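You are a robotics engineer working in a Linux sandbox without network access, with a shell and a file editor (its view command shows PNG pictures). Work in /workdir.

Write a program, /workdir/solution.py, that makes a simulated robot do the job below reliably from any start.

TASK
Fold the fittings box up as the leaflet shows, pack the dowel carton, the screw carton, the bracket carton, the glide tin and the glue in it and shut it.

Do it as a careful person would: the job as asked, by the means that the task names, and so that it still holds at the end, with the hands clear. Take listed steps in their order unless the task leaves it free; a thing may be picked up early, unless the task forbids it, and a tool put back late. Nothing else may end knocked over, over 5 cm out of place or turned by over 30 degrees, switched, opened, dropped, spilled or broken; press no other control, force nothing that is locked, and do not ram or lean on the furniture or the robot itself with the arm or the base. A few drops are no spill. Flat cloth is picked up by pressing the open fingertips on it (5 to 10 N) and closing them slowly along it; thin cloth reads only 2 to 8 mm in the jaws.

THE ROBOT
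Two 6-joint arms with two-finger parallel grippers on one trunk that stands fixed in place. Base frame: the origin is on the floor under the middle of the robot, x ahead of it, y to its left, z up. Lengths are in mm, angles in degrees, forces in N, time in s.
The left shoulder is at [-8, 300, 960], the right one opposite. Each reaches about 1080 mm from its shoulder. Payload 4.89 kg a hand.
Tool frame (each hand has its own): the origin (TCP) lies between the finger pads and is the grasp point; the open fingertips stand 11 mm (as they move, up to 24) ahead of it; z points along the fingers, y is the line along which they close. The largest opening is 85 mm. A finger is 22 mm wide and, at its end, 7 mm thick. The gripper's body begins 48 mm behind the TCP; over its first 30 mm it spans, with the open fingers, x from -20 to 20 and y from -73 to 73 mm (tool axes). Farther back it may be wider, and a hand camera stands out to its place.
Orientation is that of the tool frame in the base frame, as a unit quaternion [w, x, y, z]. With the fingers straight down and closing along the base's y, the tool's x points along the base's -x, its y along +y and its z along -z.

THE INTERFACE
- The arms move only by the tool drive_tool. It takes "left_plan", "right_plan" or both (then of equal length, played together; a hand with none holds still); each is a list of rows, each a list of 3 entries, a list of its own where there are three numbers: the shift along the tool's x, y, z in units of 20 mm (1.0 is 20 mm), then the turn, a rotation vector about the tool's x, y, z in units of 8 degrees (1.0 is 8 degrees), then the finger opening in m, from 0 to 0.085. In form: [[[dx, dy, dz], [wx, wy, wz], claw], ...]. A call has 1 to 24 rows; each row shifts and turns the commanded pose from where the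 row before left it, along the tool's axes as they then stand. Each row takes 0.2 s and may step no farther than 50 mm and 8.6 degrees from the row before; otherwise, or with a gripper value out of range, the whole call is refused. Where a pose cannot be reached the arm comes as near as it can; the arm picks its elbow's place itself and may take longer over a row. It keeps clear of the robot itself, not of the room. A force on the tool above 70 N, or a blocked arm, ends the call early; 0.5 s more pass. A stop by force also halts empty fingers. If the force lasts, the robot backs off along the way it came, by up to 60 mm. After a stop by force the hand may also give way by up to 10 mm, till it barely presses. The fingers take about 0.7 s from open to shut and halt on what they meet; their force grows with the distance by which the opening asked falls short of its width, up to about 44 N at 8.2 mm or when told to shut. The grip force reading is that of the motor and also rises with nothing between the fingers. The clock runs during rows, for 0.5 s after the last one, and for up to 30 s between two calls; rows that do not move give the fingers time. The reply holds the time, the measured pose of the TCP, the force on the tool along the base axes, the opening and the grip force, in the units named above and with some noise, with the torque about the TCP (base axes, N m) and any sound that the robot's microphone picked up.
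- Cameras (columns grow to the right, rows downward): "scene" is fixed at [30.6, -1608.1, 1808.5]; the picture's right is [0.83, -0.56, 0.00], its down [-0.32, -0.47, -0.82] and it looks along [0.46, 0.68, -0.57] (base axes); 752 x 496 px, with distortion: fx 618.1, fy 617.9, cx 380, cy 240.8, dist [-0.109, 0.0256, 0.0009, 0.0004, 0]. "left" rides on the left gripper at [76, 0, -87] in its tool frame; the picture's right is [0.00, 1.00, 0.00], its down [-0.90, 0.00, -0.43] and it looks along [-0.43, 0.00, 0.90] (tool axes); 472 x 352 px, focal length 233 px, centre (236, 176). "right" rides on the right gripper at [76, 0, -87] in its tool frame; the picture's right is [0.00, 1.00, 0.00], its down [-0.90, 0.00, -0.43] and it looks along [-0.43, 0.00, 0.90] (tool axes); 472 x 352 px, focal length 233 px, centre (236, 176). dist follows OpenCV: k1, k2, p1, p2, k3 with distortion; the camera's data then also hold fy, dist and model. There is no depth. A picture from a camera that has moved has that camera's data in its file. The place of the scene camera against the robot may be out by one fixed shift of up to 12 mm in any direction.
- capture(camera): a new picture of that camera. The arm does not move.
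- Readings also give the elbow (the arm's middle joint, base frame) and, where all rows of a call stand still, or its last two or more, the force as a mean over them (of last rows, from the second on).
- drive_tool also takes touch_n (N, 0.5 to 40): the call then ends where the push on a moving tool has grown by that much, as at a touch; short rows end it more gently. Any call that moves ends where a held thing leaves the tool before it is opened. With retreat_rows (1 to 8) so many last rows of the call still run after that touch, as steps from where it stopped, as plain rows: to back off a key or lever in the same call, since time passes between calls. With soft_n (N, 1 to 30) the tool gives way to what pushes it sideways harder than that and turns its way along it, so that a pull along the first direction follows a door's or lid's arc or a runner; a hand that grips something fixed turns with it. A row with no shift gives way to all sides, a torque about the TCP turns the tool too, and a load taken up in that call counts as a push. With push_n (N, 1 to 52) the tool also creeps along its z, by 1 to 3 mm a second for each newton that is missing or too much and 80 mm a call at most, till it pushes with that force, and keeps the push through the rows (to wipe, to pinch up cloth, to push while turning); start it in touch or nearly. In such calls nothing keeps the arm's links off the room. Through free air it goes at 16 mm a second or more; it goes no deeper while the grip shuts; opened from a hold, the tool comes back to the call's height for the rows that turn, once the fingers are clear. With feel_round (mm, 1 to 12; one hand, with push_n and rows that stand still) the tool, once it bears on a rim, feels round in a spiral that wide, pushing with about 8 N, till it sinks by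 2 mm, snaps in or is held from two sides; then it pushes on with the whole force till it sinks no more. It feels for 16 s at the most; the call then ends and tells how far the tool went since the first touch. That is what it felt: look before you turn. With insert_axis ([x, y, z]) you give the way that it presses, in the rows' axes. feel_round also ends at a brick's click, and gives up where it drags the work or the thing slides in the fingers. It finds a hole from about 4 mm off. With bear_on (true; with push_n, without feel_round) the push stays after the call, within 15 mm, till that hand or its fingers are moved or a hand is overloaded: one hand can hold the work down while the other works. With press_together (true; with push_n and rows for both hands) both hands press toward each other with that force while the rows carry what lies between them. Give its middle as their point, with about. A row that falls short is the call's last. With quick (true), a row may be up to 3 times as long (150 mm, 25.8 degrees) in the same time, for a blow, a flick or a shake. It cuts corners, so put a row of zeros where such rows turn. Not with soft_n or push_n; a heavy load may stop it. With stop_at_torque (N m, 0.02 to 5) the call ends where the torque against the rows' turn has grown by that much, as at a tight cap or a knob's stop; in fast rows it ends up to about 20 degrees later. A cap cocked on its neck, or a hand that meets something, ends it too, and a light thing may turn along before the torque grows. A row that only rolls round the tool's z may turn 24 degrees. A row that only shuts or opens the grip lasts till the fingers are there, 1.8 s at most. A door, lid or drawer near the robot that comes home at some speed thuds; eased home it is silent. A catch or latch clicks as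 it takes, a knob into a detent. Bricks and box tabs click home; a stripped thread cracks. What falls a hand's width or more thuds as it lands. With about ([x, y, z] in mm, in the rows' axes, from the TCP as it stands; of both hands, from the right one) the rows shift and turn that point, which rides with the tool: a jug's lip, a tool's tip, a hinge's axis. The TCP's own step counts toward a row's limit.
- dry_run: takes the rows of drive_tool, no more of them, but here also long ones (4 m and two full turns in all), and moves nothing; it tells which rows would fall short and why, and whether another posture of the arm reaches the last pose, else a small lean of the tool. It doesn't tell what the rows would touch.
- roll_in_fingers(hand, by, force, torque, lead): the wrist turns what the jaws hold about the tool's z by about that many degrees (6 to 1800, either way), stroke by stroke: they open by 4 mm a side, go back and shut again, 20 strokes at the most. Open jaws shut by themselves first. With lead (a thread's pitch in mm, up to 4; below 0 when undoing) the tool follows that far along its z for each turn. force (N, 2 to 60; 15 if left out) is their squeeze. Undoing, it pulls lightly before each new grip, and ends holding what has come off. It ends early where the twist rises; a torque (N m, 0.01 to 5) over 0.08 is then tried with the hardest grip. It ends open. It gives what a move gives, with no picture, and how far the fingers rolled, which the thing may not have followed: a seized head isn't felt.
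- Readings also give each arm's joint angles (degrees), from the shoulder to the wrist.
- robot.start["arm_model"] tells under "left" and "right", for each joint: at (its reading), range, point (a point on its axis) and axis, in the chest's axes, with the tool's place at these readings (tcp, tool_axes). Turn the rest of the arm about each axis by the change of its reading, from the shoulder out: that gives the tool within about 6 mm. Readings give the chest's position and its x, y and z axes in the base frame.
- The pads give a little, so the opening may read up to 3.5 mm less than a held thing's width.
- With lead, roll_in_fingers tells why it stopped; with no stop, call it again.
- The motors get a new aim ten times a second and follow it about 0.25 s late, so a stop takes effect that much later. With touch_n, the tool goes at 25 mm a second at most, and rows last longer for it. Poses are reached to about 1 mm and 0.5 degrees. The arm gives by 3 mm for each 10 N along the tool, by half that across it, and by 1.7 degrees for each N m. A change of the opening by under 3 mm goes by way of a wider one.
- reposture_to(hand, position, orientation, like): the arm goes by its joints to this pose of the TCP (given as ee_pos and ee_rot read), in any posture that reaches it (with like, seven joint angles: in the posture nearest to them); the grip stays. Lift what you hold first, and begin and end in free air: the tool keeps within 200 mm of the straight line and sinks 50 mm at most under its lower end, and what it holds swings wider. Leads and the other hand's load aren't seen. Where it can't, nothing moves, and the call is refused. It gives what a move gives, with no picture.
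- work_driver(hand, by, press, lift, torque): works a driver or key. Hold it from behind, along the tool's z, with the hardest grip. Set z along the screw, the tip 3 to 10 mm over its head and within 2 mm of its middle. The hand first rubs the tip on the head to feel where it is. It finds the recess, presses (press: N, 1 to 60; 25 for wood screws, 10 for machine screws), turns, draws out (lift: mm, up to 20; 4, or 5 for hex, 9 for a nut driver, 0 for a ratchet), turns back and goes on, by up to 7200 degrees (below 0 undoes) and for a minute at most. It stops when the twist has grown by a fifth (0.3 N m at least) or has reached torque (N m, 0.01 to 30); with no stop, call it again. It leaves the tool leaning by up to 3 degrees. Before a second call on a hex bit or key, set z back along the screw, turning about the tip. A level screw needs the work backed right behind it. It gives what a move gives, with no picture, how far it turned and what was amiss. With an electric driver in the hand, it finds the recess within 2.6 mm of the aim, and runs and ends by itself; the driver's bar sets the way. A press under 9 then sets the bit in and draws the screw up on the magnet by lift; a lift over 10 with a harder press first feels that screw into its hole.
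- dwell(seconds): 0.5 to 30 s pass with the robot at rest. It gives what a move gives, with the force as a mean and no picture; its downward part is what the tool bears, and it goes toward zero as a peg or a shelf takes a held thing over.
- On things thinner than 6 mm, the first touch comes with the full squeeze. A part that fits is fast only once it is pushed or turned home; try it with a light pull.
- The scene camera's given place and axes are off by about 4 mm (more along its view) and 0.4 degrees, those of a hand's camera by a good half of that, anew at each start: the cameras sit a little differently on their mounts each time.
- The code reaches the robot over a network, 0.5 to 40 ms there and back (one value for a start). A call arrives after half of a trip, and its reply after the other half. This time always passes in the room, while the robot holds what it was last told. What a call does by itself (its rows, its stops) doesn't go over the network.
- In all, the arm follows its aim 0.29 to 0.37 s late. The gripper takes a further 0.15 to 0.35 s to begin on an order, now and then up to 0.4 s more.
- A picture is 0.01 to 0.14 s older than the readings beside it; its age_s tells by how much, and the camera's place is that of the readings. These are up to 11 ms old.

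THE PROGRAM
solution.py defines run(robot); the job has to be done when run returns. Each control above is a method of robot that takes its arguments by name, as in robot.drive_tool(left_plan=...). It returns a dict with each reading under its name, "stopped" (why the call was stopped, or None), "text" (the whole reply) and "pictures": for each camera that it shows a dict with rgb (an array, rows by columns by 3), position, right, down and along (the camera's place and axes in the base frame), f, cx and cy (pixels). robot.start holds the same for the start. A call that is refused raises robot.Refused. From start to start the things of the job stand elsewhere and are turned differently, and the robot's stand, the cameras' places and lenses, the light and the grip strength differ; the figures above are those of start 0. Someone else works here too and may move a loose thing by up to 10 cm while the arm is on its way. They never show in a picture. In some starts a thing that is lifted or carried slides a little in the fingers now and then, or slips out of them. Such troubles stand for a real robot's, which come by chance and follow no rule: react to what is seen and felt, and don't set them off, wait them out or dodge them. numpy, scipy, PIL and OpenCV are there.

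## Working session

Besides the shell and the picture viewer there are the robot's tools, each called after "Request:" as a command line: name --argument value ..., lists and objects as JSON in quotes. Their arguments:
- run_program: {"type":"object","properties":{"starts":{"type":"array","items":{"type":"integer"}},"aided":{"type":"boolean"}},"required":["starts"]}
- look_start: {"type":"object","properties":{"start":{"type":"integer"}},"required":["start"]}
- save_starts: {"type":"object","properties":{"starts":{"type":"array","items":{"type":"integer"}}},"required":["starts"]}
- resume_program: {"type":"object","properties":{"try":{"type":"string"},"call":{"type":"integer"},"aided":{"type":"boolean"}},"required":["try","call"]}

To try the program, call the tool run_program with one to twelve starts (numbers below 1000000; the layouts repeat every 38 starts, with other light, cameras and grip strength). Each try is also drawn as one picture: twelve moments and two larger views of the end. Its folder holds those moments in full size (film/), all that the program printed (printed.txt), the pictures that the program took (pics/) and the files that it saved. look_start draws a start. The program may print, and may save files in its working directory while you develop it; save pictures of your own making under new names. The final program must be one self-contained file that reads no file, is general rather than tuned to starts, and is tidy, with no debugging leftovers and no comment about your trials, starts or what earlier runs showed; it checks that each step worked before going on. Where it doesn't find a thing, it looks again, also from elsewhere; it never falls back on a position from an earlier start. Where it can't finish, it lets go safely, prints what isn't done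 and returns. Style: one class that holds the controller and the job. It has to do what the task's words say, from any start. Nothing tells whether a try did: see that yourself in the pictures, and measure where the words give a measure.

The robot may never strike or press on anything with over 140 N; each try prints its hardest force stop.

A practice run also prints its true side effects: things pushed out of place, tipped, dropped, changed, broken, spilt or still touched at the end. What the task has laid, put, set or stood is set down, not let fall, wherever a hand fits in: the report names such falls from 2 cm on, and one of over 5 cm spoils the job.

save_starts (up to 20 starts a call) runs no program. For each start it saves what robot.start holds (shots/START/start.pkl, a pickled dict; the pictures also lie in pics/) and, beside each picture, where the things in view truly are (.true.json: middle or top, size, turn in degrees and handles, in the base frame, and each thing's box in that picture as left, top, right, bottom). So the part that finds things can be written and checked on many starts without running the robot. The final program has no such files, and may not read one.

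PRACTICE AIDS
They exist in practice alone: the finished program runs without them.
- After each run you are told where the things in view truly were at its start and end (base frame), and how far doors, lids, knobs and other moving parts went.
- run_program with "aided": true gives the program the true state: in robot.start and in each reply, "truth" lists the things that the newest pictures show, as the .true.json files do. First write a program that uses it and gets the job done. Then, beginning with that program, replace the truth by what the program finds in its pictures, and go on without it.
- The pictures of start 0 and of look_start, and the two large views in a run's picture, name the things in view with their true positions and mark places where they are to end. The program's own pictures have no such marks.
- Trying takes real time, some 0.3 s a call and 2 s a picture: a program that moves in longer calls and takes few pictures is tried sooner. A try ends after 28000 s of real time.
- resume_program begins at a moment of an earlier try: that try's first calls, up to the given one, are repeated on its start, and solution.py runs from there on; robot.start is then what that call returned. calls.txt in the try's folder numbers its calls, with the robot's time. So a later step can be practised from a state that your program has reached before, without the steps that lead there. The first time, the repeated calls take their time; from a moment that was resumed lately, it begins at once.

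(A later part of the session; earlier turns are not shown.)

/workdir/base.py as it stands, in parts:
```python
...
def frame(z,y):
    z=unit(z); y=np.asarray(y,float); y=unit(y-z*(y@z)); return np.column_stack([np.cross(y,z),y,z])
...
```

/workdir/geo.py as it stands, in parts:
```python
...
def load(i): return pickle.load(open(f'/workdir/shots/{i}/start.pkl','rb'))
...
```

View /workdir/v/a.png

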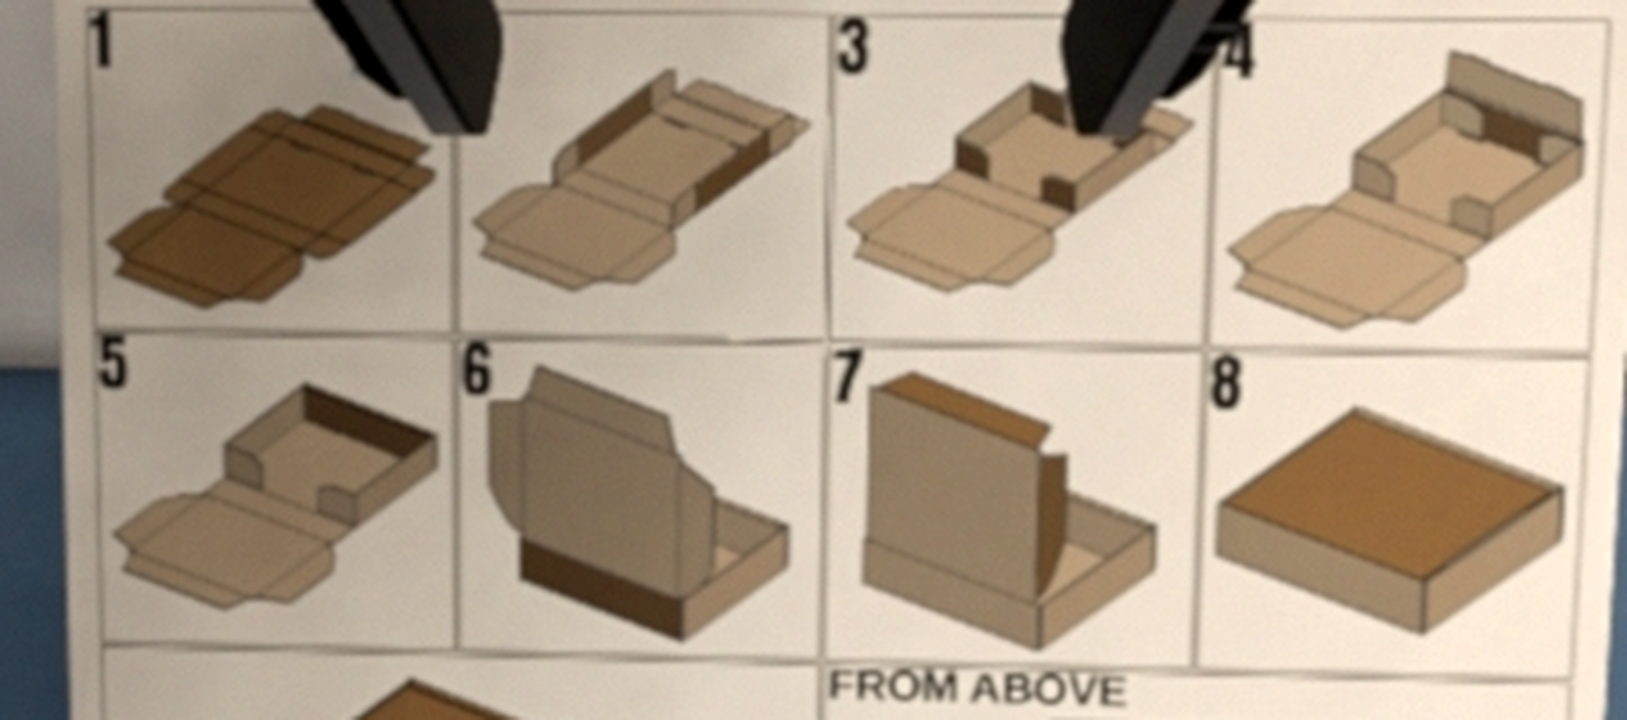

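View /workdir/v/b.png

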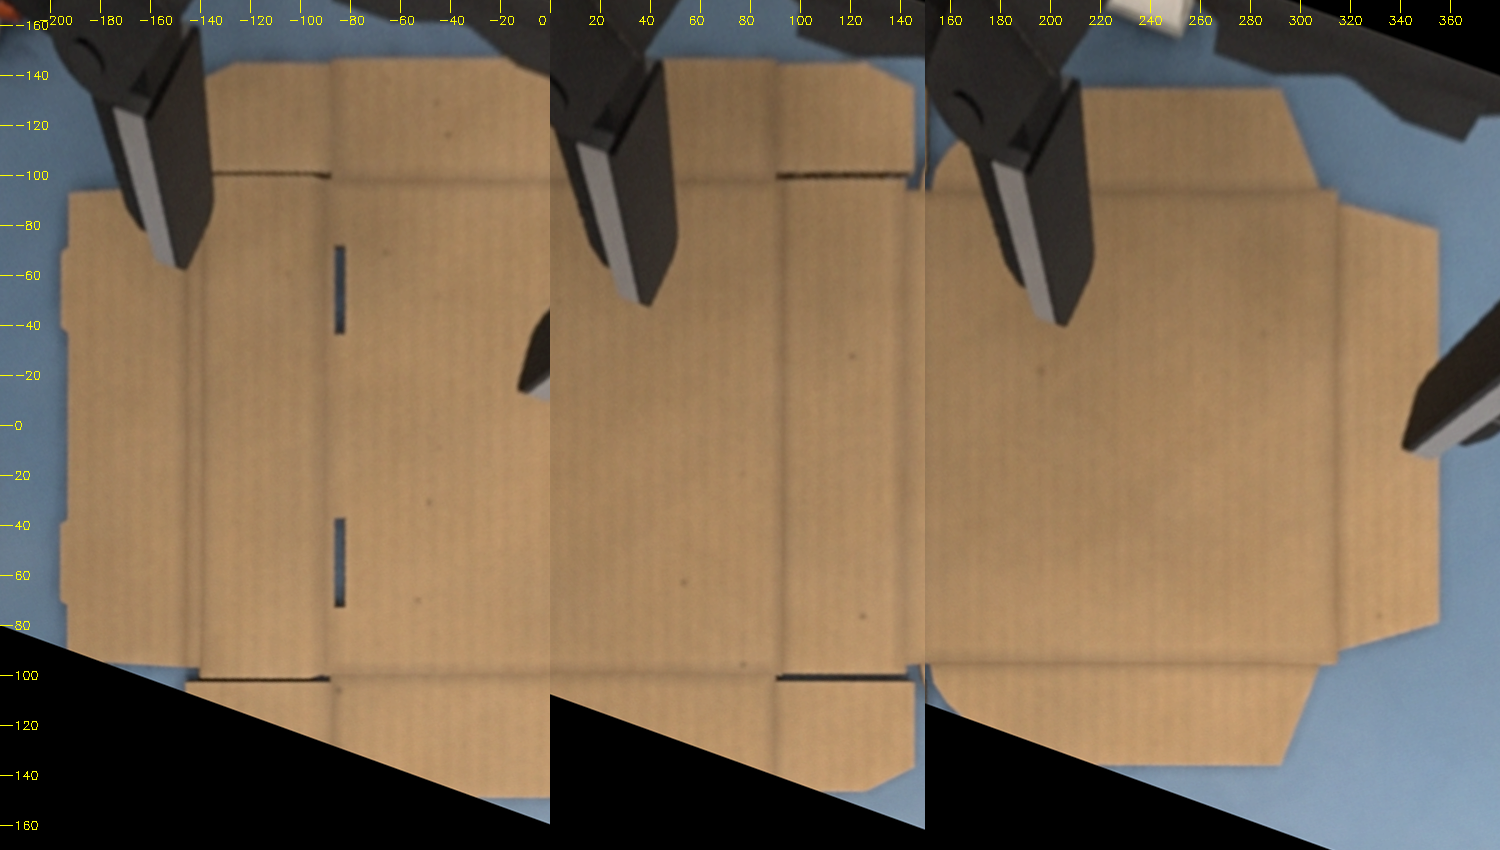

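```bash
cd /workdir; python3 -c "
import cv2
a=cv2.imread('runs/003_start0/film.png'); print(a.shape); print(cv2.imread('runs/003_start0/film/05_10s.png').shape)
cv2.imwrite('v/a.png',cv2.resize(a,None,fx=.7,fy=.7,interpolation=cv2.INTER_AREA))
from geo import *
for i in range(38):
    s=load(i); p=s['pictures']['scene']; print(i,p['position'].round(),round(p['f']),np.round(s['left_ee_pos']),np.round(s['right_ee_pos']),s['left_ee_rot'],s['right_ee_rot'],s['pictures']['left']['f'])
"
```

```text
(1000, 1280, 3)
(400, 640, 3)
0 [   31. -1608.  1808.] 618 [ 560.  -19. 1057.] [ 472. -524. 1033.] [0.0, 0.0, 1.0, 0.0] [0.001, 0.0, 1.0, 0.0] 233.3
1 [  477. -1088.  1484.] 444 [ 560.    7. 1040.] [ 455. -381.  995.] [0.0, 0.0, 1.0, 0.0] [0.0, 0.0, 1.0, 0.0] 233.3
2 [ 573. -978. 1584.] 409 [548. 116. 990.] [ 582. -477.  979.] [0.0, 0.0, 1.0, 0.0] [0.0, 0.0, 1.0, 0.0] 233.3
3 [ 590.  402. 1402.] 574 [ 556.   71. 1031.] [ 590. -463. 1027.] [0.0, 0.0, 1.0, 0.0] [0.0, 0.001, 1.0, 0.0] 233.3
4 [  722. -1204.  1456.] 464 [ 547.  122. 1033.] [ 577. -392.  972.] [0.0, 0.0, 1.0, 0.0] [0.0, 0.0, 1.0, 0.0] 233.3
5 [  513. -1464.  1661.] 618 [ 560.  -19. 1076.] [ 577. -497.  979.] [0.0, 0.0, 1.0, 0.0] [0.0, 0.0, 1.0, 0.0] 233.3
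6 [ 200.   42. 1529.] 581 [ 646.   32. 1008.] [ 502. -505. 1081.] [0.0, 0.0, 1.0, 0.0] [0.001, -0.001, 1.0, -0.001] 233.3
7 [ 313. -897. 1617.] 430 [640. -11. 986.] [ 442. -436. 1043.] [0.0, 0.0, 1.0, 0.0] [0.0, 0.0, 1.0, 0.0] 233.3
8 [ 531. -938. 1659.] 441 [ 560.    2. 1007.] [ 566. -533.  988.] [0.0, 0.0, 1.0, 0.0] [0.0, 0.0, 1.0, 0.0] 233.3
9 [ 426. -928. 1643.] 464 [ 560.  -27. 1001.] [ 469. -421.  985.] [0.0, 0.0, 1.0, 0.0] [0.0, 0.0, 1.0, 0.0] 233.3
10 [ 604.  187. 1642.] 534 [ 557.   65. 1024.] [ 528. -368. 1040.] [0.0, 0.0, 1.0, 0.0] [0.0, 0.0, 1.0, 0.0] 233.3
11 [  521. -1110.  1442.] 487 [ 642.   87. 1002.] [ 582. -545. 1036.] [0.0, 0.0, 1.0, 0.0] [0.0, 0.0, 1.0, 0.0] 233.3
12 [ 305.   28. 1662.] 497 [ 556.   72. 1021.] [ 434. -432.  999.] [0.0, 0.0, 1.0, 0.0] [0.0, 0.0, 1.0, 0.0] 233.3
13 [  550. -1128.  1464.] 466 [ 5.600e+02 -1.000e+00  1.007e+03] [ 503. -401.  983.] [0.0, 0.0, 1.0, 0.0] [0.0, 0.0, 1.0, 0.0] 233.3
14 [  296. -1236.  1848.] 618 [ 559.   35. 1058.] [ 511. -406.  974.] [0.0, 0.0, 1.0, 0.0] [0.0, 0.0, 1.0, 0.0] 233.3
15 [  426. -1395.  1740.] 592 [ 554.   87. 1030.] [ 500. -531. 1049.] [0.0, 0.0, 1.0, 0.0] [0.001, 0.0, 1.0, 0.0] 233.3
16 [  597. -1046.  1645.] 421 [ 560.    2. 1069.] [ 505. -436. 1041.] [0.0, 0.0, 1.0, 0.0] [0.0, 0.0, 1.0, 0.0] 233.3
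17 [  112. -1089.  1751.] 618 [ 559.   38. 1072.] [ 448. -399. 1034.] [0.0, 0.0, 1.0, 0.0] [0.0, 0.0, 1.0, -0.001] 233.3
18 [ 343.   48. 1665.] 516 [ 588.   96. 1048.] [ 572. -456. 1018.] [0.0, 0.0, 1.0, 0.0] [0.0, 0.001, 1.0, 0.0] 233.3
19 [  811. -1224.  1415.] 434 [609.  12. 990.] [ 574. -507.  974.] [0.0, 0.0, 1.0, 0.0] [0.0, 0.0, 1.0, 0.0] 233.3
20 [ 639. -929. 1665.] 455 [ 559.   42. 1058.] [ 638. -492. 1034.] [0.0, 0.0, 1.0, 0.0] [0.0, 0.0, 1.0, 0.0] 233.3
21 [  374. -1070.  1435.] 462 [647.  -2. 974.] [ 541. -467. 1060.] [0.0, 0.0, 1.0, 0.0] [0.0, 0.001, 1.0, 0.0] 233.3
22 [ 522.  156. 1658.] 593 [ 557.   66. 1022.] [ 520. -535.  980.] [0.0, 0.0, 1.0, 0.0] [0.0, 0.0, 1.0, 0.0] 233.3
23 [ 217.  171. 1512.] 618 [ 548.  118. 1047.] [ 611. -434. 1032.] [0.0, 0.0, 1.0, 0.0] [0.0, 0.0, 1.0, 0.0] 233.3
24 [ 275. -995. 1499.] 453 [ 560.   13. 1057.] [ 470. -397.  985.] [0.0, 0.0, 1.0, 0.0] [0.0, 0.0, 1.0, 0.0] 233.3
25 [ 266.   78. 1586.] 550 [ 555.   80. 1014.] [ 515. -487.  992.] [0.0, 0.0, 1.0, 0.0] [0.0, 0.0, 1.0, 0.0] 233.3
26 [  394. -1060.  1576.] 479 [ 559.  -37. 1072.] [ 507. -534.  998.] [0.0, 0.0, 1.0, 0.0] [0.0, 0.0, 1.0, 0.0] 233.3
27 [ 568.  442. 1410.] 567 [ 552.   99. 1016.] [ 593. -412.  995.] [0.0, 0.0, 1.0, 0.0] [-0.001, -0.001, 1.0, 0.001] 233.3
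28 [ 452. -821. 1693.] 421 [ 550.  106. 1038.] [ 446. -434. 1005.] [0.0, 0.0, 1.0, 0.0] [0.0, 0.0, 1.0, 0.0] 233.3
29 [  636. -1173.  1512.] 428 [ 558.   57. 1082.] [ 484. -471. 1041.] [0.0, 0.0, 1.0, 0.0] [0.0, 0.0, 1.0, 0.0] 233.3
30 [  450. -1129.  1482.] 419 [ 560.    3. 1017.] [ 407. -434. 1014.] [0.0, 0.0, 1.0, 0.0] [0.0, 0.0, 1.0, 0.0] 233.3
31 [  334. -1464.  2058.] 618 [643. 101. 978.] [ 561. -511.  991.] [0.0, 0.0, 1.0, 0.0] [0.0, 0.0, 1.0, 0.0] 233.3
32 [  286. -1048.  1423.] 473 [ 559.   33. 1023.] [ 617. -472. 1018.] [0.0, 0.0, 1.0, 0.0] [0.0, 0.0, 1.0, 0.0] 233.3
33 [ 732.  366. 1498.] 512 [ 557.   59. 1054.] [ 558. -361. 1010.] [0.0, 0.0, 1.0, 0.0] [0.0, 0.0, 1.0, 0.0] 233.3
34 [  462. -1120.  1476.] 422 [646.  13. 972.] [ 469. -500. 1006.] [0.0, 0.0, 1.0, 0.0] [0.0, 0.0, 1.0, 0.0] 233.3
35 [  477. -1166.  1422.] 509 [ 560.  -32. 1021.] [ 518. -592. 1074.] [0.0, 0.0, 1.0, 0.0] [0.0, 0.0, 1.0, 0.0] 233.3
36 [  592. -1391.  1646.] 596 [643.  75. 978.] [ 444. -414. 1078.] [0.0, 0.0, 1.0, 0.0] [0.0, 0.0, 1.0, -0.001] 233.3
37 [  223. -1389.  1535.] 618 [ 558.   58. 1039.] [ 482. -392. 1070.] [0.0, 0.0, 1.0, 0.0] [0.0, 0.0, 1.0, -0.001] 233.3
```

View /workdir/v/a.png

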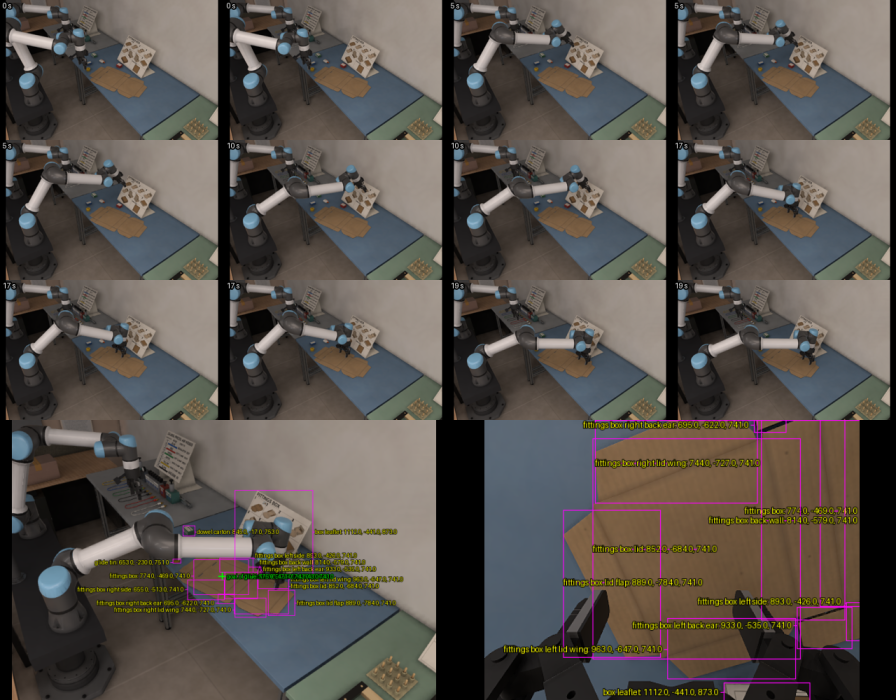

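```bash
cd /workdir; cat > kin.py <<'E'
import numpy as np
from scipy.spatial.transform import Rotation as Rot
from base import frame,rot,unit
from geo import load
M=load(0)['arm_model']
IDX=[0,1,3,4,5,6]
def rod(a,t):
    K=np.array([[0,-a[2],a[1]],[a[2],0,-a[0]],[-a[1],a[0],0]]); return np.eye(3)+np.sin(t)*K+(1-np.cos(t))*K@K
def fk(h,q):
    m=M[h]; R=np.eye(3); t=np.array([0,0,960.]); pts=[];ax=[]
    for j,i in enumerate(IDX):
        p=np.array(m['point'][i]); a=np.array(m['axis'][i]); a=a/np.linalg.norm(a)
        pts.append(R@p+t); ax.append(R@a)
        Ri=rod(a,np.radians(q[j]-m['at'][i])); t=t+R@(p-Ri@p); R=R@Ri
    return R@np.array(m['tcp'])+t,R@np.array(m['tool_axes']).T,np.array(pts),np.array(ax)
def ik(h,p,R,q=None):
    m=M[h]; lim=np.array(m['range'])[IDX]
    q=np.array(m['at'])[IDX] if q is None else np.array(q,float)
    for it in range(100):
        p0,R0,pts,ax=fk(h,q)
        e=np.r_[p-p0,200*Rot.from_matrix(R@R0.T).as_rotvec()]
        if np.linalg.norm(e)<.05: break
        J=np.vstack([np.cross(ax,p0-pts).T,200*ax.T])
        d=np.degrees(J.T@np.linalg.solve(J@J.T+25*np.eye(6),e)); d*=min(1,15/np.abs(d).max())
        q=np.clip(q+d,lim[:,0],lim[:,1])
    return q,np.linalg.norm(e)
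if __name__=='__main__':
    for h,b in (('left',(60,420)),('right',(60,-420))):
        print(h,np.round(fk(h,[0,90,2,90,90,0])[2]).tolist())
        for tilt in (0,10,20,30,40,50):
            for r in range(850,1100,5):
                a=np.radians(-40 if h=='left' else 20); u=np.array([np.cos(a),np.sin(a),0]); v=np.array([-u[1],u[0],0])
                q,e=ik(h,np.r_[b,765]+r*u,frame(u*np.sin(np.radians(tilt))-[0,0,np.cos(np.radians(tilt))],v))
                if e>.5 or q[2]<15: break
            print(tilt,r,q.round())
E
python3 kin.py
```

```text
left [[60.0, 420.0, 960.0], [60.0, 282.0, 960.0], [485.0, 413.0, 960.0], [877.0, 413.0, 946.0], [877.0, 286.0, 946.0], [973.0, 286.0, 843.0]]
0 920 [32. 80. 13. 94. 90. -8.]
10 960 [ 32.  81.  15. 106.  89.  -8.]
20 1000 [ 32.  85.  11. 116.  87.  -8.]
30 1030 [ 32.  87.  11. 128.  86.  -7.]
40 1050 [ 31.  88.  14. 142.  84.  -7.]
50 1065 [ 31.  93.  12. 154.  83.  -6.]
right [[60.0, -420.0, 960.0], [60.0, -282.0, 960.0], [485.0, -413.0, 960.0], [877.0, -413.0, 946.0], [877.0, -286.0, 946.0], [973.0, -286.0, 843.0]]
0 920 [12. 80. 13. 94. 90. -8.]
10 965 [ 12.  84.   8. 102.  89.  -8.]
20 1000 [ 12.  85.  11. 116.  87.  -8.]
30 1030 [ 12.  87.  11. 128.  86.  -7.]
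40 1050 [ 11.  88.  14. 142.  84.  -7.]
50 1065 [ 11.  93.  12. 154.  83.  -6.]
```

```bash
cd /workdir; cat > base.py <<'E'
import numpy as np, cv2
from scipy.spatial.transform import Rotation as Rot
np.set_printoptions(precision=1,suppress=True,linewidth=200)
def unit(v):
    v=np.asarray(v,float); return v/np.linalg.norm(v)
def frame(z,y):
    z=unit(z); y=np.asarray(y,float); y=unit(y-z*(y@z)); return np.column_stack([np.cross(y,z),y,z])
def rot(axis,deg): return Rot.from_rotvec(unit(axis)*np.radians(deg)).as_matrix()
def sin(d): return np.sin(np.radians(d))
def cos(d): return np.cos(np.radians(d))
def tip(w): return 11+np.sqrt(57.5**2-(w/2-5.7)**2)-44
H=('left','right')
SH={'right side':'Rs','left side':'Ls','right front ear':'Rfe','left front ear':'Lfe','right back ear':'Rbe','left back ear':'Lbe','front wall':'fw','wall top':'wt','inner wall':'iw','back wall':'bw','lid':'lid','lid flap':'flap','right lid wing':'Rw','left lid wing':'Lw'}
class Base:
    def __init__(s,robot):
        s.robot=robot; s.r=robot.start
        s.cmd={h:s.pose(h) for h in H}
        s.claw={h:min(85,s.r[h+'_grip_width']) for h in H}
    def pose(s,h):
        q=s.r[h+'_ee_rot']
        return np.array(s.r[h+'_ee_pos'],float),Rot.from_quat([q[1],q[2],q[3],q[0]]).as_matrix()
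    def F(s,h): return np.array(s.r[h+'_wrist_force'])
    def rows(s,h,way,step=40,turn=8):
        p,R=s.cmd[h]; out=[]
        for w in way:
            p1=np.asarray(w[0],float); R1=w[1] if len(w)>1 and w[1] is not None else R
            if len(w)>2 and w[2] is not None: s.claw[h]=w[2]
            rv=Rot.from_matrix(R.T@R1).as_rotvec()
            n=int(max(1,np.ceil(np.linalg.norm(p1-p)/step),np.ceil(np.degrees(np.linalg.norm(rv))/turn)))
            d=(p1-p)/n
            for i in range(n):
                out.append([(R.T@d/20).tolist(),(np.degrees(rv)/n/8).tolist(),s.claw[h]/1000])
                R=R@Rot.from_rotvec(rv/n).as_matrix()
            p=p1
        s.cmd[h]=(p,R)
        return out
    def path(s,h,way,step=40,turn=8,**kw):
        rows=s.rows(h,way,step,turn)
        for i in range(0,len(rows),24):
            s.r=s.robot.drive_tool(**{h+'_plan':rows[i:i+24]},**kw)
            if s.r['stopped']:
                print('stopped',s.r['stopped']); s.cmd[h]=s.pose(h); break
        return s.r
    def go(s,h,p,R=None,c=None,**kw): return s.path(h,[(p,R,c)],**kw)
    def by(s,h,d,**kw): return s.go(h,s.cmd[h][0]+d,**kw)
    def snap(s,c):
        s.r=s.robot.capture(camera=c); return s.r['pictures'][c]
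    def look(s,h,eye,target,right):
        a=unit(np.array(target,float)-eye); y=np.array(right,float); y=unit(y-a*(a@y)); d=np.cross(a,y)
        C=np.column_stack([y,d,a]); T=np.column_stack([[0,1,0],[-.903,0,-.4296],[-.4296,0,.903]])
        R=Rot.from_matrix(C@T.T).as_matrix()
        s.go(h,np.array(eye)-R@[76,0,-87],R)
        return s.snap(h)
    def T(s): return {t['name']:t for t in s.r.get('truth',[])}
    def truebox(s):
        b=s.T()['fittings box']; s.O=np.array([*b['centre'][:2],740.]); s.B=rot([0,0,1],b['yaw'])
    def W(s,*p): return s.O+s.B@np.array(p,float)
    def D(s,*d): return s.B@np.array(d,float)
    def log(s,tag,h=None):
        t=s.T(); b=t.get('fittings box')
        a=' '.join(f"{v}={t['fittings box '+k]['now']:.0f}" for k,v in SH.items() if 'fittings box '+k in t and abs(t['fittings box '+k]['now'])>.4)
        x=''
        for k in ([h] if h else H):
            p,R=s.pose(k); x+=f" {k[0].upper()} tip{s.B.T@(p+R[:,2]*tip(s.r[k+'_grip_width'])-s.O)} F{s.B.T@s.F(k)} e{s.B.T@(p-s.cmd[k][0])}"
        print(f"{s.r['time']:.0f}s {tag}:{x} | {b and (b['centre'],b['yaw'],b['tilt'])} {a}")
E
cat > solution.py <<'E'
import sys,os
sys.path.insert(0,'/workdir')
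from base import *
def run(robot):
    b=Base(robot); b.truebox(); W=b.W; D=b.D
    # left holds
    u=unit([640,-720,0]); RL=frame(u*sin(30)-[0,0,cos(30)],[-u[1],u[0],0])
    p=W(30,-55,3)-RL[:,2]*24
    b.go('right',[700,-560,950],c=0)
    b.go('left',p+[0,0,100],RL,0)
    b.go('left',p+[0,0,15]); b.log('above')
    b.go('left',p+[0,0,-5],touch_n=4); b.log('touch'); print(b.r['text'])
    b.by('left',[0,0,-4]); b.log('press')
    b.by('left',[0,0,0]); b.log('press')
    # right: far side (box -X)
    R=frame([0,0,-1],D(0,1,0))
    if R[1,1]<0: R=frame([0,0,-1],D(0,-1,0))
    def P(x,z): return W(-x-11,50,z+24)
    b.go('right',P(160,100),R); b.go('right',P(160,10)); b.snap('scene'); b.snap('right'); b.log('above')
    b.go('right',P(160,-5),touch_n=3); b.log('touch','right')
    z0=b.pose('right')[0][2]-764
    b.go('right',P(160,z0+1)); b.log('up','right')
    for x in (156,154,153,152,151,150):
        b.go('right',P(x,z0+1)); b.log(f'in {x}','right')
    for th in (3,6,10,20,30,45,60,75,90):
        b.go('right',P(101.6+48.5*cos(th),z0+1+48*sin(th)-max(0,th-20)*.15),step=4); b.log(f'arc {th}','right')
        if th in (10,45): b.snap('left');b.snap('scene')
    for th in (90,110,130,150):
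        b.path('right',[(P(101.6+40*cos(t)+2*sin(t),1.5+40*sin(t)-2*cos(t)),) for t in range(70,th+1,10)],step=8); b.log(f'fold {th}','right')
        b.snap('left')
        b.path('right',[(P(101.6+40*cos(t)+2*sin(t),1.5+40*sin(t)-2*cos(t)),) for t in range(th,19,-10)],step=8); b.log(f'back {th}','right')
        b.r=robot.dwell(seconds=5); b.log('dwell')
        b.snap('scene')
E
```

```text
(no output)
```

Request:
run_program --starts '[10]' --aided true

```text
start 10: the program crashed; ended at 14 s after 10 calls; force stops 0; side effects: kit box is still touched; picture: runs/004_start10/film.png
truly, at the start (base frame, mm): fittings box middle [769.0, -367.0, 741.0], turned 175.0 degrees; dowel carton middle [642.0, -113.0, 753.0], turned 96.0 degrees; fittings box inside top [769.0, -368.0, 743.0], turned 175.0 degrees; screw carton middle [662.0, -17.0, 752.0], turned 71.0 degrees; bracket carton middle [939.0, -176.0, 754.0], turned 30.0 degrees; glide tin middle [781.0, -107.0, 751.0], turned 172.0 degrees; glue middle [837.0, -16.0, 750.0], turned -42.0 degrees; fittings box right side middle [642.0, -356.0, 741.0], turned to 0.0 degrees (shut 90.0, open 0.0); fittings box right back ear middle [632.0, -471.0, 741.0], turned to 0.0 degrees (shut 90.0, open 0.0); fittings box right front ear middle [653.0, -238.0, 741.0], turned to -0.0 degrees (shut 90.0, open 0.0); fittings box right lid wing middle [632.0, -587.0, 741.0], turned to 0.0 degrees (shut 90.0, open 0.0); fittings box back wall middle [758.0, -483.0, 741.0], turned to -0.0 degrees (shut 90.0, open 0.0); fittings box front wall middle [779.0, -250.0, 741.0], turned to -0.0 degrees (shut 90.0, open 0.0); fittings box wall top middle [781.0, -222.0, 741.0], turned to -0.0 degrees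 (shut 90.0, open 0.0); fittings box inner wall middle [784.0, -194.0, 741.0], turned to -0.0 degrees (shut 90.0, open 0.0); fittings box lid middle [749.0, -594.0, 741.0], turned to 0.0 degrees (shut 90.0, open 0.0)
truly, at the end (base frame, mm): fittings box middle [769.0, -367.0, 741.0], turned 175.0 degrees; dowel carton middle [642.0, -113.0, 753.0], turned 96.0 degrees; fittings box inside top [769.0, -368.0, 743.0], turned 175.0 degrees; screw carton middle [662.0, -17.0, 752.0], turned 71.0 degrees; bracket carton middle [939.0, -176.0, 754.0], turned 30.0 degrees; glide tin middle [781.0, -107.0, 751.0], turned 172.0 degrees; glue middle [837.0, -16.0, 750.0], turned -42.0 degrees; fittings box front wall middle [779.0, -250.0, 741.0], turned to 0.0 degrees (shut 90.0, open 0.0); fittings box left side middle [895.0, -378.0, 741.0], turned to 0.0 degrees (shut 90.0, open 0.0); fittings box left back ear middle [885.0, -494.0, 742.0], turned to 0.0 degrees (shut 90.0, open 0.0); fittings box wall top middle [781.0, -222.0, 742.0], turned to -0.0 degrees (shut 90.0, open 0.0); fittings box right front ear middle [653.0, -239.0, 742.0], turned to 0.0 degrees (shut 90.0, open 0.0); fittings box right side middle [643.0, -356.0, 741.0], turned to 0.0 degrees (shut 90.0, open 0.0); fittings box inner wall middle [784.0, -194.0, 742.0], turned to -0.0 degrees (shut 90.0, open 0.0); box leaflet middle [1104.0, -411.0, 873.0], turned -95.0 degrees; fittings box left front ear middle [905.0, -261.0, 741.0], turned to 0.0 degrees (shut 90.0, open 0.0)
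truly, parts that move: fittings box right side turns from 90 (shut) to 0 (open) degrees: 0 at the start, 0 to 0 on the way, 0 at the end; fittings box right back ear turns from 90 (shut) to 0 (open) degrees: 0 at the start, 0 to 0 on the way, 0 at the end; fittings box right front ear turns from 90 (shut) to 0 (open) degrees: -0 at the start, -0 to -0 on the way, 0 at the end; fittings box right lid wing turns from 90 (shut) to 0 (open) degrees: 0 at the start, 0 to 0 on the way, 0 at the end; fittings box back wall turns from 90 (shut) to 0 (open) degrees: -0 at the start, -0 to -0 on the way, 0 at the end; fittings box front wall turns from 90 (shut) to 0 (open) degrees: -0 at the start, -0 to -0 on the way, 0 at the end; fittings box wall top turns from 90 (shut) to 0 (open) degrees: -0 at the start, -0 to -0 on the way, -0 at the end; fittings box inner wall turns from 90 (shut) to 0 (open) degrees: -0 at the start, -0 to -0 on the way, -0 at the end
.1  2.7] R tip[ 52.2 197.2 184.9] F[0.3 0.1 0.2] e[ 0.2 -1.  -0.9] | ([769.0, -367.0, 741.0], 175.0, 0) 
stopped stopped in row 1 (left hand): the force on the tool changed by as much as was asked; the commanded pose now lies on the row's line, as far along as the tool got
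8s touch: L tip[ 30.  -54.6   8. ] F[ 0.2 -1.1  0.7] e[0. 0. 0.] R tip[ 52.  197.3 184.7] F[ 0.5 -0.7  0.6] e[ 0.1 -0.9 -1.1] | ([769.0, -367.0, 741.0], 175.0, 0) 
time: 8.3
left_ee_pos: [735.8, -300.9, 769.0]
left_ee_rot: [0.236, 0.394, 0.882, -0.107]
left_wrist_force: [-0.1, 1.1, 0.7]
left_torque: [-0.02, -0.02, 0.01]
left_grip_width: 0.0
left_grasp_force: 25.9
left_joint angles: [37.7, 73.6, 0.0, 39.0, 142.3, 84.6, -9.0]
left_elbow: [377.3, 166.1, 1081.7]
right_ee_pos: [700.0, -559.1, 948.9]
right_ee_rot: [-0.001, 0.0, 1.0, 0.001]
right_wrist_force: [-0.4, 0.7, 0.6]
right_torque: [0.0, 0.01, 0.04]
right_grip_width: 0.0
right_grasp_force: 28.7
right_joint angles: [-24.1, 25.2, 0.0, 87.8, 112.9, 90.0, -24.1]
right_elbow: [226.5, -487.7, 1345.7]
left joints allow a turn about the tool's z of: [160.0, -180.0]
chest position: [0.1, -0.0, 959.9]
chest axes: [[1.0, 0.0, 0.0], [0.0, 1.0, 0.0], [0.0, 0.0, 1.0]]
stopped in row 1 (left hand): the force on the tool changed by as much as was asked; the commanded pose now lies on the row's line, as far along as the tool got
9s press: L tip[ 30.  -54.5   7.9] F[ 0.3 -0.4  6.7] e[0.  0.  3.8] R tip[ 52.3 197.3 184.9] F[ 0.2 -1.4 -1. ] e[ 0.3 -1.  -0.9] | ([769.0, -367.0, 741.0], 175.0, 0) 
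10s press: L tip[ 30.  -54.5   7.9] F[ 0.7 -0.1  6. ] e[0.  0.  3.8] R tip[ 52.3 197.3 184.9] F[ 0.9  0.4 -1.2] e[ 0.3 -1.  -0.9] | ([769.0, -367.0, 741.0], 175.0, 0) 
Traceback (most recent call last):
  File "solution.py", line 19, in run
    b.go('right',P(160,100),R); b.go('right',P(160,10)); b.snap('scene'); b.snap('right'); b.log('above')
                                                                                           ~~~~~^^^^^^^^^
  File "/workdir/base.py", line 64, in log
    p,R=s.pose(k); x+=f" {k[0].upper()} tip{s.B.T@(p+R[:,2]*tip(s.r[k+'_grip_width'])-s.O)} F{s.B.T@s.F(k)} e{s.B.T@(p-s.cmd[k][0])}"
        ~~~~~~^^^
  File "/workdir/base.py", line 20, in pose
    q=s.r[h+'_ee_rot']
      ~~~^^^^^^^^^^^^^
KeyError: 'left_ee_rot'
```

```bash
cd /workdir; python3 - <<'E'
s=open('base.py').read()
s=s.replace("s.r=s.robot.capture(camera=c); return s.r['pictures'][c]","r=s.robot.capture(camera=c); s.r={**s.r,**r}; return r['pictures'][c]")
s=s.replace("print('stopped',s.r['stopped']);","print('STOP',s.r['stopped'][:75]);")
open('base.py','w').write(s)
s=open('solution.py').read()
s=s.replace("; print(b.r['text'])","").replace("b.by('left',[0,0,-4])","b.by('left',[0,0,-8])")
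open('solution.py','w').write(s)
E
```

```text
(no output)
```

Request:
run_program --starts '[10]' --aided true

```text
start 10: the program ran to its end; ended at 73 s after 51 calls; force stops 0; side effects: kit box is still touched; picture: runs/005_start10/film.png
truly, at the start (base frame, mm): fittings box middle [769.0, -367.0, 741.0], turned 175.0 degrees; dowel carton middle [642.0, -113.0, 753.0], turned 96.0 degrees; fittings box inside top [769.0, -368.0, 743.0], turned 175.0 degrees; screw carton middle [662.0, -17.0, 752.0], turned 71.0 degrees; bracket carton middle [939.0, -176.0, 754.0], turned 30.0 degrees; glide tin middle [781.0, -107.0, 751.0], turned 172.0 degrees; glue middle [837.0, -16.0, 750.0], turned -42.0 degrees; fittings box right side middle [642.0, -356.0, 741.0], turned to 0.0 degrees (shut 90.0, open 0.0); fittings box right back ear middle [632.0, -471.0, 741.0], turned to 0.0 degrees (shut 90.0, open 0.0); fittings box right front ear middle [653.0, -238.0, 741.0], turned to -0.0 degrees (shut 90.0, open 0.0); fittings box right lid wing middle [632.0, -587.0, 741.0], turned to 0.0 degrees (shut 90.0, open 0.0); fittings box back wall middle [758.0, -483.0, 741.0], turned to -0.0 degrees (shut 90.0, open 0.0); fittings box front wall middle [779.0, -250.0, 741.0], turned to -0.0 degrees (shut 90.0, open 0.0); fittings box wall top middle [781.0, -222.0, 741.0], turned to -0.0 degrees (shut 90.0, open 0.0); fittings box inner wall middle [784.0, -194.0, 741.0], turned to -0.0 degrees (shut 90.0, open 0.0); fittings box lid middle [749.0, -594.0, 741.0], turned to 0.0 degrees (shut 90.0, open 0.0)
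truly, at the end (base frame, mm): fittings box middle [769.0, -367.0, 741.0], turned 175.0 degrees; screw carton middle [662.0, -17.0, 752.0], turned 71.0 degrees; bracket carton middle [939.0, -176.0, 754.0], turned 30.0 degrees; glide tin middle [781.0, -107.0, 751.0], turned 172.0 degrees; glue middle [837.0, -16.0, 750.0], turned -42.0 degrees; fittings box left side middle [895.0, -378.0, 741.0], turned to 0.0 degrees (shut 90.0, open 0.0); fittings box front wall middle [779.0, -251.0, 741.0], turned to 0.0 degrees (shut 90.0, open 0.0); fittings box left back ear middle [884.0, -494.0, 741.0], turned to 0.0 degrees (shut 90.0, open 0.0); fittings box wall top middle [782.0, -222.0, 741.0], turned to -0.0 degrees (shut 90.0, open 0.0); fittings box right front ear middle [653.0, -239.0, 742.0], turned to 0.0 degrees (shut 90.0, open 0.0); fittings box right side middle [642.0, -356.0, 742.0], turned to 0.0 degrees (shut 90.0, open 0.0); fittings box inner wall middle [784.0, -195.0, 741.0], turned to -0.0 degrees (shut 90.0, open 0.0); fittings box back wall middle [758.0, -483.0, 741.0], turned to 0.0 degrees (shut 90.0, open 0.0); fittings box left front ear middle [905.0, -261.0, 741.0], turned to 0.0 degrees (shut 90.0, open 0.0); fittings box left lid wing middle [864.0, -608.0, 741.0], turned to 0.0 degrees (shut 90.0, open 0.0); box leaflet middle [1104.0, -411.0, 873.0], turned -95.0 degrees
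truly, parts that move: fittings box right side turns from 90 (shut) to 0 (open) degrees: 0 at the start, 0 to 0 on the way, 0 at the end; fittings box right back ear turns from 90 (shut) to 0 (open) degrees: 0 at the start, 0 to 0 on the way, 0 at the end; fittings box right front ear turns from 90 (shut) to 0 (open) degrees: -0 at the start, -0 to -0 on the way, 0 at the end; fittings box right lid wing turns from 90 (shut) to 0 (open) degrees: 0 at the start, 0 to 0 on the way, 0 at the end; fittings box back wall turns from 90 (shut) to 0 (open) degrees: -0 at the start, -0 to -0 on the way, 0 at the end; fittings box front wall turns from 90 (shut) to 0 (open) degrees: -0 at the start, -0 to -0 on the way, 0 at the end; fittings box wall top turns from 90 (shut) to 0 (open) degrees: -0 at the start, -0 to -0 on the way, -0 at the end; fittings box inner wall turns from 90 (shut) to 0 (open) degrees: -0 at the start, -0 to -0 on the way, -0 at the end
 tip[-161.6   52.     3.9] F[0.1 0.2 0.2] e[-0.8  2.1 -1.6] | ([768.0, -367.0, 741.0], 175.0, 0) 
22s arc 10: R tip[-161.5   51.6    6.8] F[-0.4  0.3  0.1] e[-1.2  1.7 -2. ] | ([768.0, -367.0, 741.0], 175.0, 0) 
24s arc 20: R tip[-159.    51.7   15.7] F[ 0.1 -0.1  0. ] e[-0.8  1.8 -1.2] | ([768.0, -367.0, 741.0], 175.0, 0) 
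25s arc 30: R tip[-154.3   51.9   21.8] F[-0.7 -0.3 -0.5] e[ 0.3  1.9 -1.2] | ([768.0, -367.0, 741.0], 175.0, 0) 
26s arc 45: R tip[-147.7   51.8   29.9] F[-0.2  0.1 -0.4] e[-0.9  1.9 -0.8] | ([768.0, -367.0, 741.0], 175.0, 0) 
27s arc 60: R tip[-136.7   50.9   35.3] F[ 0.4  0.5 -0.1] e[ 0.2  1.  -0.8] | ([768.0, -367.0, 741.0], 175.0, 0) 
28s arc 75: R tip[-125.2   50.7   37.2] F[-0.6  0.9 -0.1] e[-0.1  0.8 -1.4] | ([768.0, -367.0, 741.0], 175.0, 0) 
30s arc 90: R tip[-113.6   50.7   37.1] F[0.2 0.6 0.4] e[-1.1  0.8 -0.9] | ([768.0, -367.0, 741.0], 175.0, 0) 
31s fold 90: R tip[-115.9   51.5   40.1] F[-0.5  0.1  0.5] e[-1.3  1.7 -1.2] | ([768.0, -367.0, 741.0], 175.0, 0) 
33s back 90: R tip[-151.5   51.1   12.2] F[ 0.9 -0.4 -0.5] e[-0.7  1.2 -0.9] | ([768.0, -367.0, 741.0], 175.0, 0) 
39s dwell: L tip[ 30.2 -54.6   8.1] F[ 0.6 -0.4  1.2] e[-0.   0.1  8. ] R tip[-151.4   51.2   12.2] F[ 0.8 -0.3  0.5] e[-0.6  1.3 -0.9] | ([768.0, -367.0, 741.0], 175.0, 0) 
41s fold 110: R tip[-100.8   51.1   39.2] F[0.1 0.  0.2] e[-0.   1.2 -0.4] | ([768.0, -367.0, 741.0], 175.0, 0) 
44s back 110: R tip[-150.4   51.3   11.8] F[0.7 0.6 0.4] e[ 0.4  1.4 -1.3] | ([768.0, -367.0, 741.0], 175.0, 0) 
49s dwell: L tip[ 30.2 -54.6   8.1] F[-0.1  0.5  1.5] e[-0.   0.1  8. ] R tip[-150.4   51.3   11.8] F[0.2 1.  0.6] e[ 0.4  1.4 -1.3] | ([768.0, -367.0, 741.0], 175.0, 0) 
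52s fold 130: R tip[-88.4  50.8  31.2] F[-0.3 -0.4  0.1] e[-0.1  0.9 -2. ] | ([768.0, -367.0, 741.0], 175.0, 0) 
55s back 130: R tip[-150.    50.7   12.3] F[ 0.4 -0.2 -0.4] e[ 0.8  0.8 -0.8] | ([768.0, -367.0, 741.0], 175.0, 0) 
61s dwell: L tip[ 30.2 -54.6   8.1] F[ 0.5 -1.1  0.8] e[-0.   0.1  8. ] R tip[-150.    50.8   12.3] F[ 0.1 -0.3 -0.7] e[ 0.9  0.9 -0.8] | ([768.0, -367.0, 741.0], 175.0, 0) 
64s fold 150: R tip[-78.3  52.7  22.2] F[-0.4 -0.4  0. ] e[ 0.6  2.8 -0.8] | ([769.0, -367.0, 741.0], 175.0, 0) 
67s back 150: R tip[-150.2   52.2   11.7] F[-0.2  0.4 -0.1] e[ 0.6  2.3 -1.4] | ([769.0, -367.0, 741.0], 175.0, 0) 
73s dwell: L tip[ 30.2 -54.6   8.1] F[-0.2 -0.4  1.3] e[-0.   0.1  8. ] R tip[-150.1   52.3   11.8] F[-0.5 -0.9 -0.1] e[ 0.7  2.4 -1.3] | ([769.0, -367.0, 741.0], 175.0, 0)
```

```bash
cd /workdir; cat $(ls -d runs/* | tail -1)/printed.txt
```

```text
6s above: L tip[ 30.4 -54.4  19. ] F[-0.  -0.8 -0.5] e[0.5 0.5 1.2] R tip[ 51.8 197.4 184.9] F[ 0.4 -0.2  0.5] e[-0.1 -0.8 -0.9] | ([769.0, -367.0, 741.0], 175.0, 0) 
STOP stopped in row 1 (left hand): the force on the tool changed by as much as w
8s touch: L tip[ 30.3 -54.8   8.1] F[0.1 0.5 1.1] e[0. 0. 0.] R tip[ 51.8 197.5 184.8] F[-0.1 -0.2  1.1] e[-0.1 -0.7 -1. ] | ([769.0, -367.0, 741.0], 175.0, 0) 
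8s press: L tip[ 30.3 -54.7   7.7] F[ 2.6 -2.9 11.5] e[0.1 0.  7.6] R tip[ 52.2 197.2 185.3] F[ 0.5 -0.4 -0.8] e[ 0.3 -1.  -0.5] | ([769.0, -367.0, 741.0], 175.0, 0) 
9s press: L tip[ 30.3 -54.7   7.7] F[ 2.  -2.  11.2] e[0.1 0.  7.6] R tip[ 52.2 197.2 185.3] F[ 0.1 -1.1 -0.6] e[ 0.3 -1.  -0.5] | ([769.0, -367.0, 741.0], 175.0, 0) 
13s above: L tip[ 30.1 -54.7   7.7] F[ 2.4 -1.6 12.3] e[-0.1  0.1  7.6] R tip[-170.9   47.3    9.3] F[-0.3  0.3  0.3] e[ 0.  -2.6 -0.5] | ([769.0, -367.0, 741.0], 175.0, 0) 
STOP stopped in row 1 (right hand): the force on the tool changed by as much as 
14s touch: R tip[-170.4   46.8   -0.5] F[0.3 1.1 0.6] e[0. 0. 0.] | ([769.0, -367.0, 741.0], 175.0, 0) 
15s up: R tip[-171.8   50.    -0. ] F[0.5 0.1 0.1] e[-0.8  0.1 -0.5] | ([769.0, -367.0, 741.0], 175.0, 0) 
16s in 156: R tip[-167.5   50.4   -0.2] F[-0.2 -0.5  0.3] e[-0.5  0.6 -0.7] | ([769.0, -367.0, 741.0], 175.0, 0) 
17s in 154: R tip[-165.6   51.5   -0.3] F[0.6 0.2 0.4] e[-0.6  1.6 -0.8] | ([769.0, -367.0, 741.0], 175.0, 0) 
18s in 153: R tip[-165.1   50.6    0.1] F[-0.3 -0.3  0.1] e[-1.1  0.7 -0.4] | ([769.0, -367.0, 741.0], 175.0, 0) 
18s in 152: R tip[-163.6   51.1   -0.4] F[-1.2 -1.2  1.9] e[-0.6  1.2 -0.9] | ([769.0, -367.0, 741.0], 175.0, 0) 
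19s in 151: R tip[-162.5   51.8   -0.4] F[-0.4 -0.1  0.1] e[-0.5  1.9 -0.9] | ([769.0, -367.0, 741.0], 175.0, 0) 
20s in 150: R tip[-161.6   52.    -0.1] F[-1.   0.  -0.4] e[-0.7  2.1 -0.6] | ([768.0, -367.0, 741.0], 175.0, 0) 
21s arc 3: R tip[-161.8   52.1    1.6] F[0.2 0.  0.9] e[-0.8  2.2 -1.4] | ([768.0, -367.0, 741.0], 175.0, 0) 
22s arc 6: R tip[-161.6   52.     3.9] F[0.1 0.2 0.2] e[-0.8  2.1 -1.6] | ([768.0, -367.0, 741.0], 175.0, 0) 
22s arc 10: R tip[-161.5   51.6    6.8] F[-0.4  0.3  0.1] e[-1.2  1.7 -2. ] | ([768.0, -367.0, 741.0], 175.0, 0) 
24s arc 20: R tip[-159.    51.7   15.7] F[ 0.1 -0.1  0. ] e[-0.8  1.8 -1.2] | ([768.0, -367.0, 741.0], 175.0, 0) 
25s arc 30: R tip[-154.3   51.9   21.8] F[-0.7 -0.3 -0.5] e[ 0.3  1.9 -1.2] | ([768.0, -367.0, 741.0], 175.0, 0) 
26s arc 45: R tip[-147.7   51.8   29.9] F[-0.2  0.1 -0.4] e[-0.9  1.9 -0.8] | ([768.0, -367.0, 741.0], 175.0, 0) 
27s arc 60: R tip[-136.7   50.9   35.3] F[ 0.4  0.5 -0.1] e[ 0.2  1.  -0.8] | ([768.0, -367.0, 741.0], 175.0, 0) 
28s arc 75: R tip[-125.2   50.7   37.2] F[-0.6  0.9 -0.1] e[-0.1  0.8 -1.4] | ([768.0, -367.0, 741.0], 175.0, 0) 
30s arc 90: R tip[-113.6   50.7   37.1] F[0.2 0.6 0.4] e[-1.1  0.8 -0.9] | ([768.0, -367.0, 741.0], 175.0, 0) 
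31s fold 90: R tip[-115.9   51.5   40.1] F[-0.5  0.1  0.5] e[-1.3  1.7 -1.2] | ([768.0, -367.0, 741.0], 175.0, 0) 
33s back 90: R tip[-151.5   51.1   12.2] F[ 0.9 -0.4 -0.5] e[-0.7  1.2 -0.9] | ([768.0, -367.0, 741.0], 175.0, 0) 
39s dwell: L tip[ 30.2 -54.6   8.1] F[ 0.6 -0.4  1.2] e[-0.   0.1  8. ] R tip[-151.4   51.2   12.2] F[ 0.8 -0.3  0.5] e[-0.6  1.3 -0.9] | ([768.0, -367.0, 741.0], 175.0, 0) 
41s fold 110: R tip[-100.8   51.1   39.2] F[0.1 0.  0.2] e[-0.   1.2 -0.4] | ([768.0, -367.0, 741.0], 175.0, 0) 
44s back 110: R tip[-150.4   51.3   11.8] F[0.7 0.6 0.4] e[ 0.4  1.4 -1.3] | ([768.0, -367.0, 741.0], 175.0, 0) 
49s dwell: L tip[ 30.2 -54.6   8.1] F[-0.1  0.5  1.5] e[-0.   0.1  8. ] R tip[-150.4   51.3   11.8] F[0.2 1.  0.6] e[ 0.4  1.4 -1.3] | ([768.0, -367.0, 741.0], 175.0, 0) 
52s fold 130: R tip[-88.4  50.8  31.2] F[-0.3 -0.4  0.1] e[-0.1  0.9 -2. ] | ([768.0, -367.0, 741.0], 175.0, 0) 
55s back 130: R tip[-150.    50.7   12.3] F[ 0.4 -0.2 -0.4] e[ 0.8  0.8 -0.8] | ([768.0, -367.0, 741.0], 175.0, 0) 
61s dwell: L tip[ 30.2 -54.6   8.1] F[ 0.5 -1.1  0.8] e[-0.   0.1  8. ] R tip[-150.    50.8   12.3] F[ 0.1 -0.3 -0.7] e[ 0.9  0.9 -0.8] | ([768.0, -367.0, 741.0], 175.0, 0) 
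64s fold 150: R tip[-78.3  52.7  22.2] F[-0.4 -0.4  0. ] e[ 0.6  2.8 -0.8] | ([769.0, -367.0, 741.0], 175.0, 0) 
67s back 150: R tip[-150.2   52.2   11.7] F[-0.2  0.4 -0.1] e[ 0.6  2.3 -1.4] | ([769.0, -367.0, 741.0], 175.0, 0) 
73s dwell: L tip[ 30.2 -54.6   8.1] F[-0.2 -0.4  1.3] e[-0.   0.1  8. ] R tip[-150.1   52.3   11.8] F[-0.5 -0.9 -0.1] e[ 0.7  2.4 -1.3] | ([769.0, -367.0, 741.0], 175.0, 0) 
```

```bash
cd /workdir; cat > solution.py <<'E'
import sys,os
sys.path.insert(0,'/workdir')
from base import *
def run(robot):
    b=Base(robot); b.truebox(); W=b.W; D=b.D
    u=unit([640,-720,0]); RL=frame(u*sin(30)-[0,0,cos(30)],[-u[1],u[0],0])
    p=W(30,-55,3)-RL[:,2]*24
    b.go('right',[700,-560,950],c=0)
    b.go('left',p+[0,0,100],RL,0)
    b.go('left',p+[0,0,12])
    b.go('left',p+[0,0,-5],touch_n=4); b.log('touch','left')
    b.by('left',[0,0,0],push_n=25,bear_on=True,insert_axis=(RL.T@[0,0,-1]).tolist()); b.log('press','left'); print(b.r['text'].split('chest axes')[1][50:])
    R=frame([0,0,-1],D(0,1,0))
    if R[1,1]<0: R=frame([0,0,-1],D(0,-1,0))
    def P(x,z): return W(-x-11,-0,z+24)
    b.go('right',P(160,100)+D(0,50,0),R)
    def P(x,z): return W(-x-11,50,z+24)
    b.go('right',P(160,10)); b.snap('right'); b.log('above')
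    b.go('right',P(160,1)); b.log('down','right')
    b.go('right',P(145,1),touch_n=3); b.log('side')
    x0=-(b.B.T@(b.pose('right')[0]-b.O))[0]-11; print(x0)
    L=x0-101.6-2
    b.go('right',P(101.6+L,1)); b.log('in')
    for th in (3,6,10,20,30,45,60,75,90):
        b.go('right',P(101.6+L*cos(th),1+48*sin(th)-max(0,th-20)*.15),step=4); b.log(f'arc {th}','right')
        if th in (10,45): b.snap('left')
    for th in (90,110,130,150):
        b.path('right',[(P(101.6+40*cos(t)+2*sin(t),1.5+40*sin(t)-2*cos(t)),) for t in range(70,th+1,10)],step=8); b.log(f'fold {th}','right')
        b.path('right',[(P(101.6+40*cos(t)+2*sin(t),1.5+40*sin(t)-2*cos(t)),) for t in range(th,19,-10)],step=8); b.log(f'back {th}','right')
    b.log('end')
E
```

```text
(no output)
```

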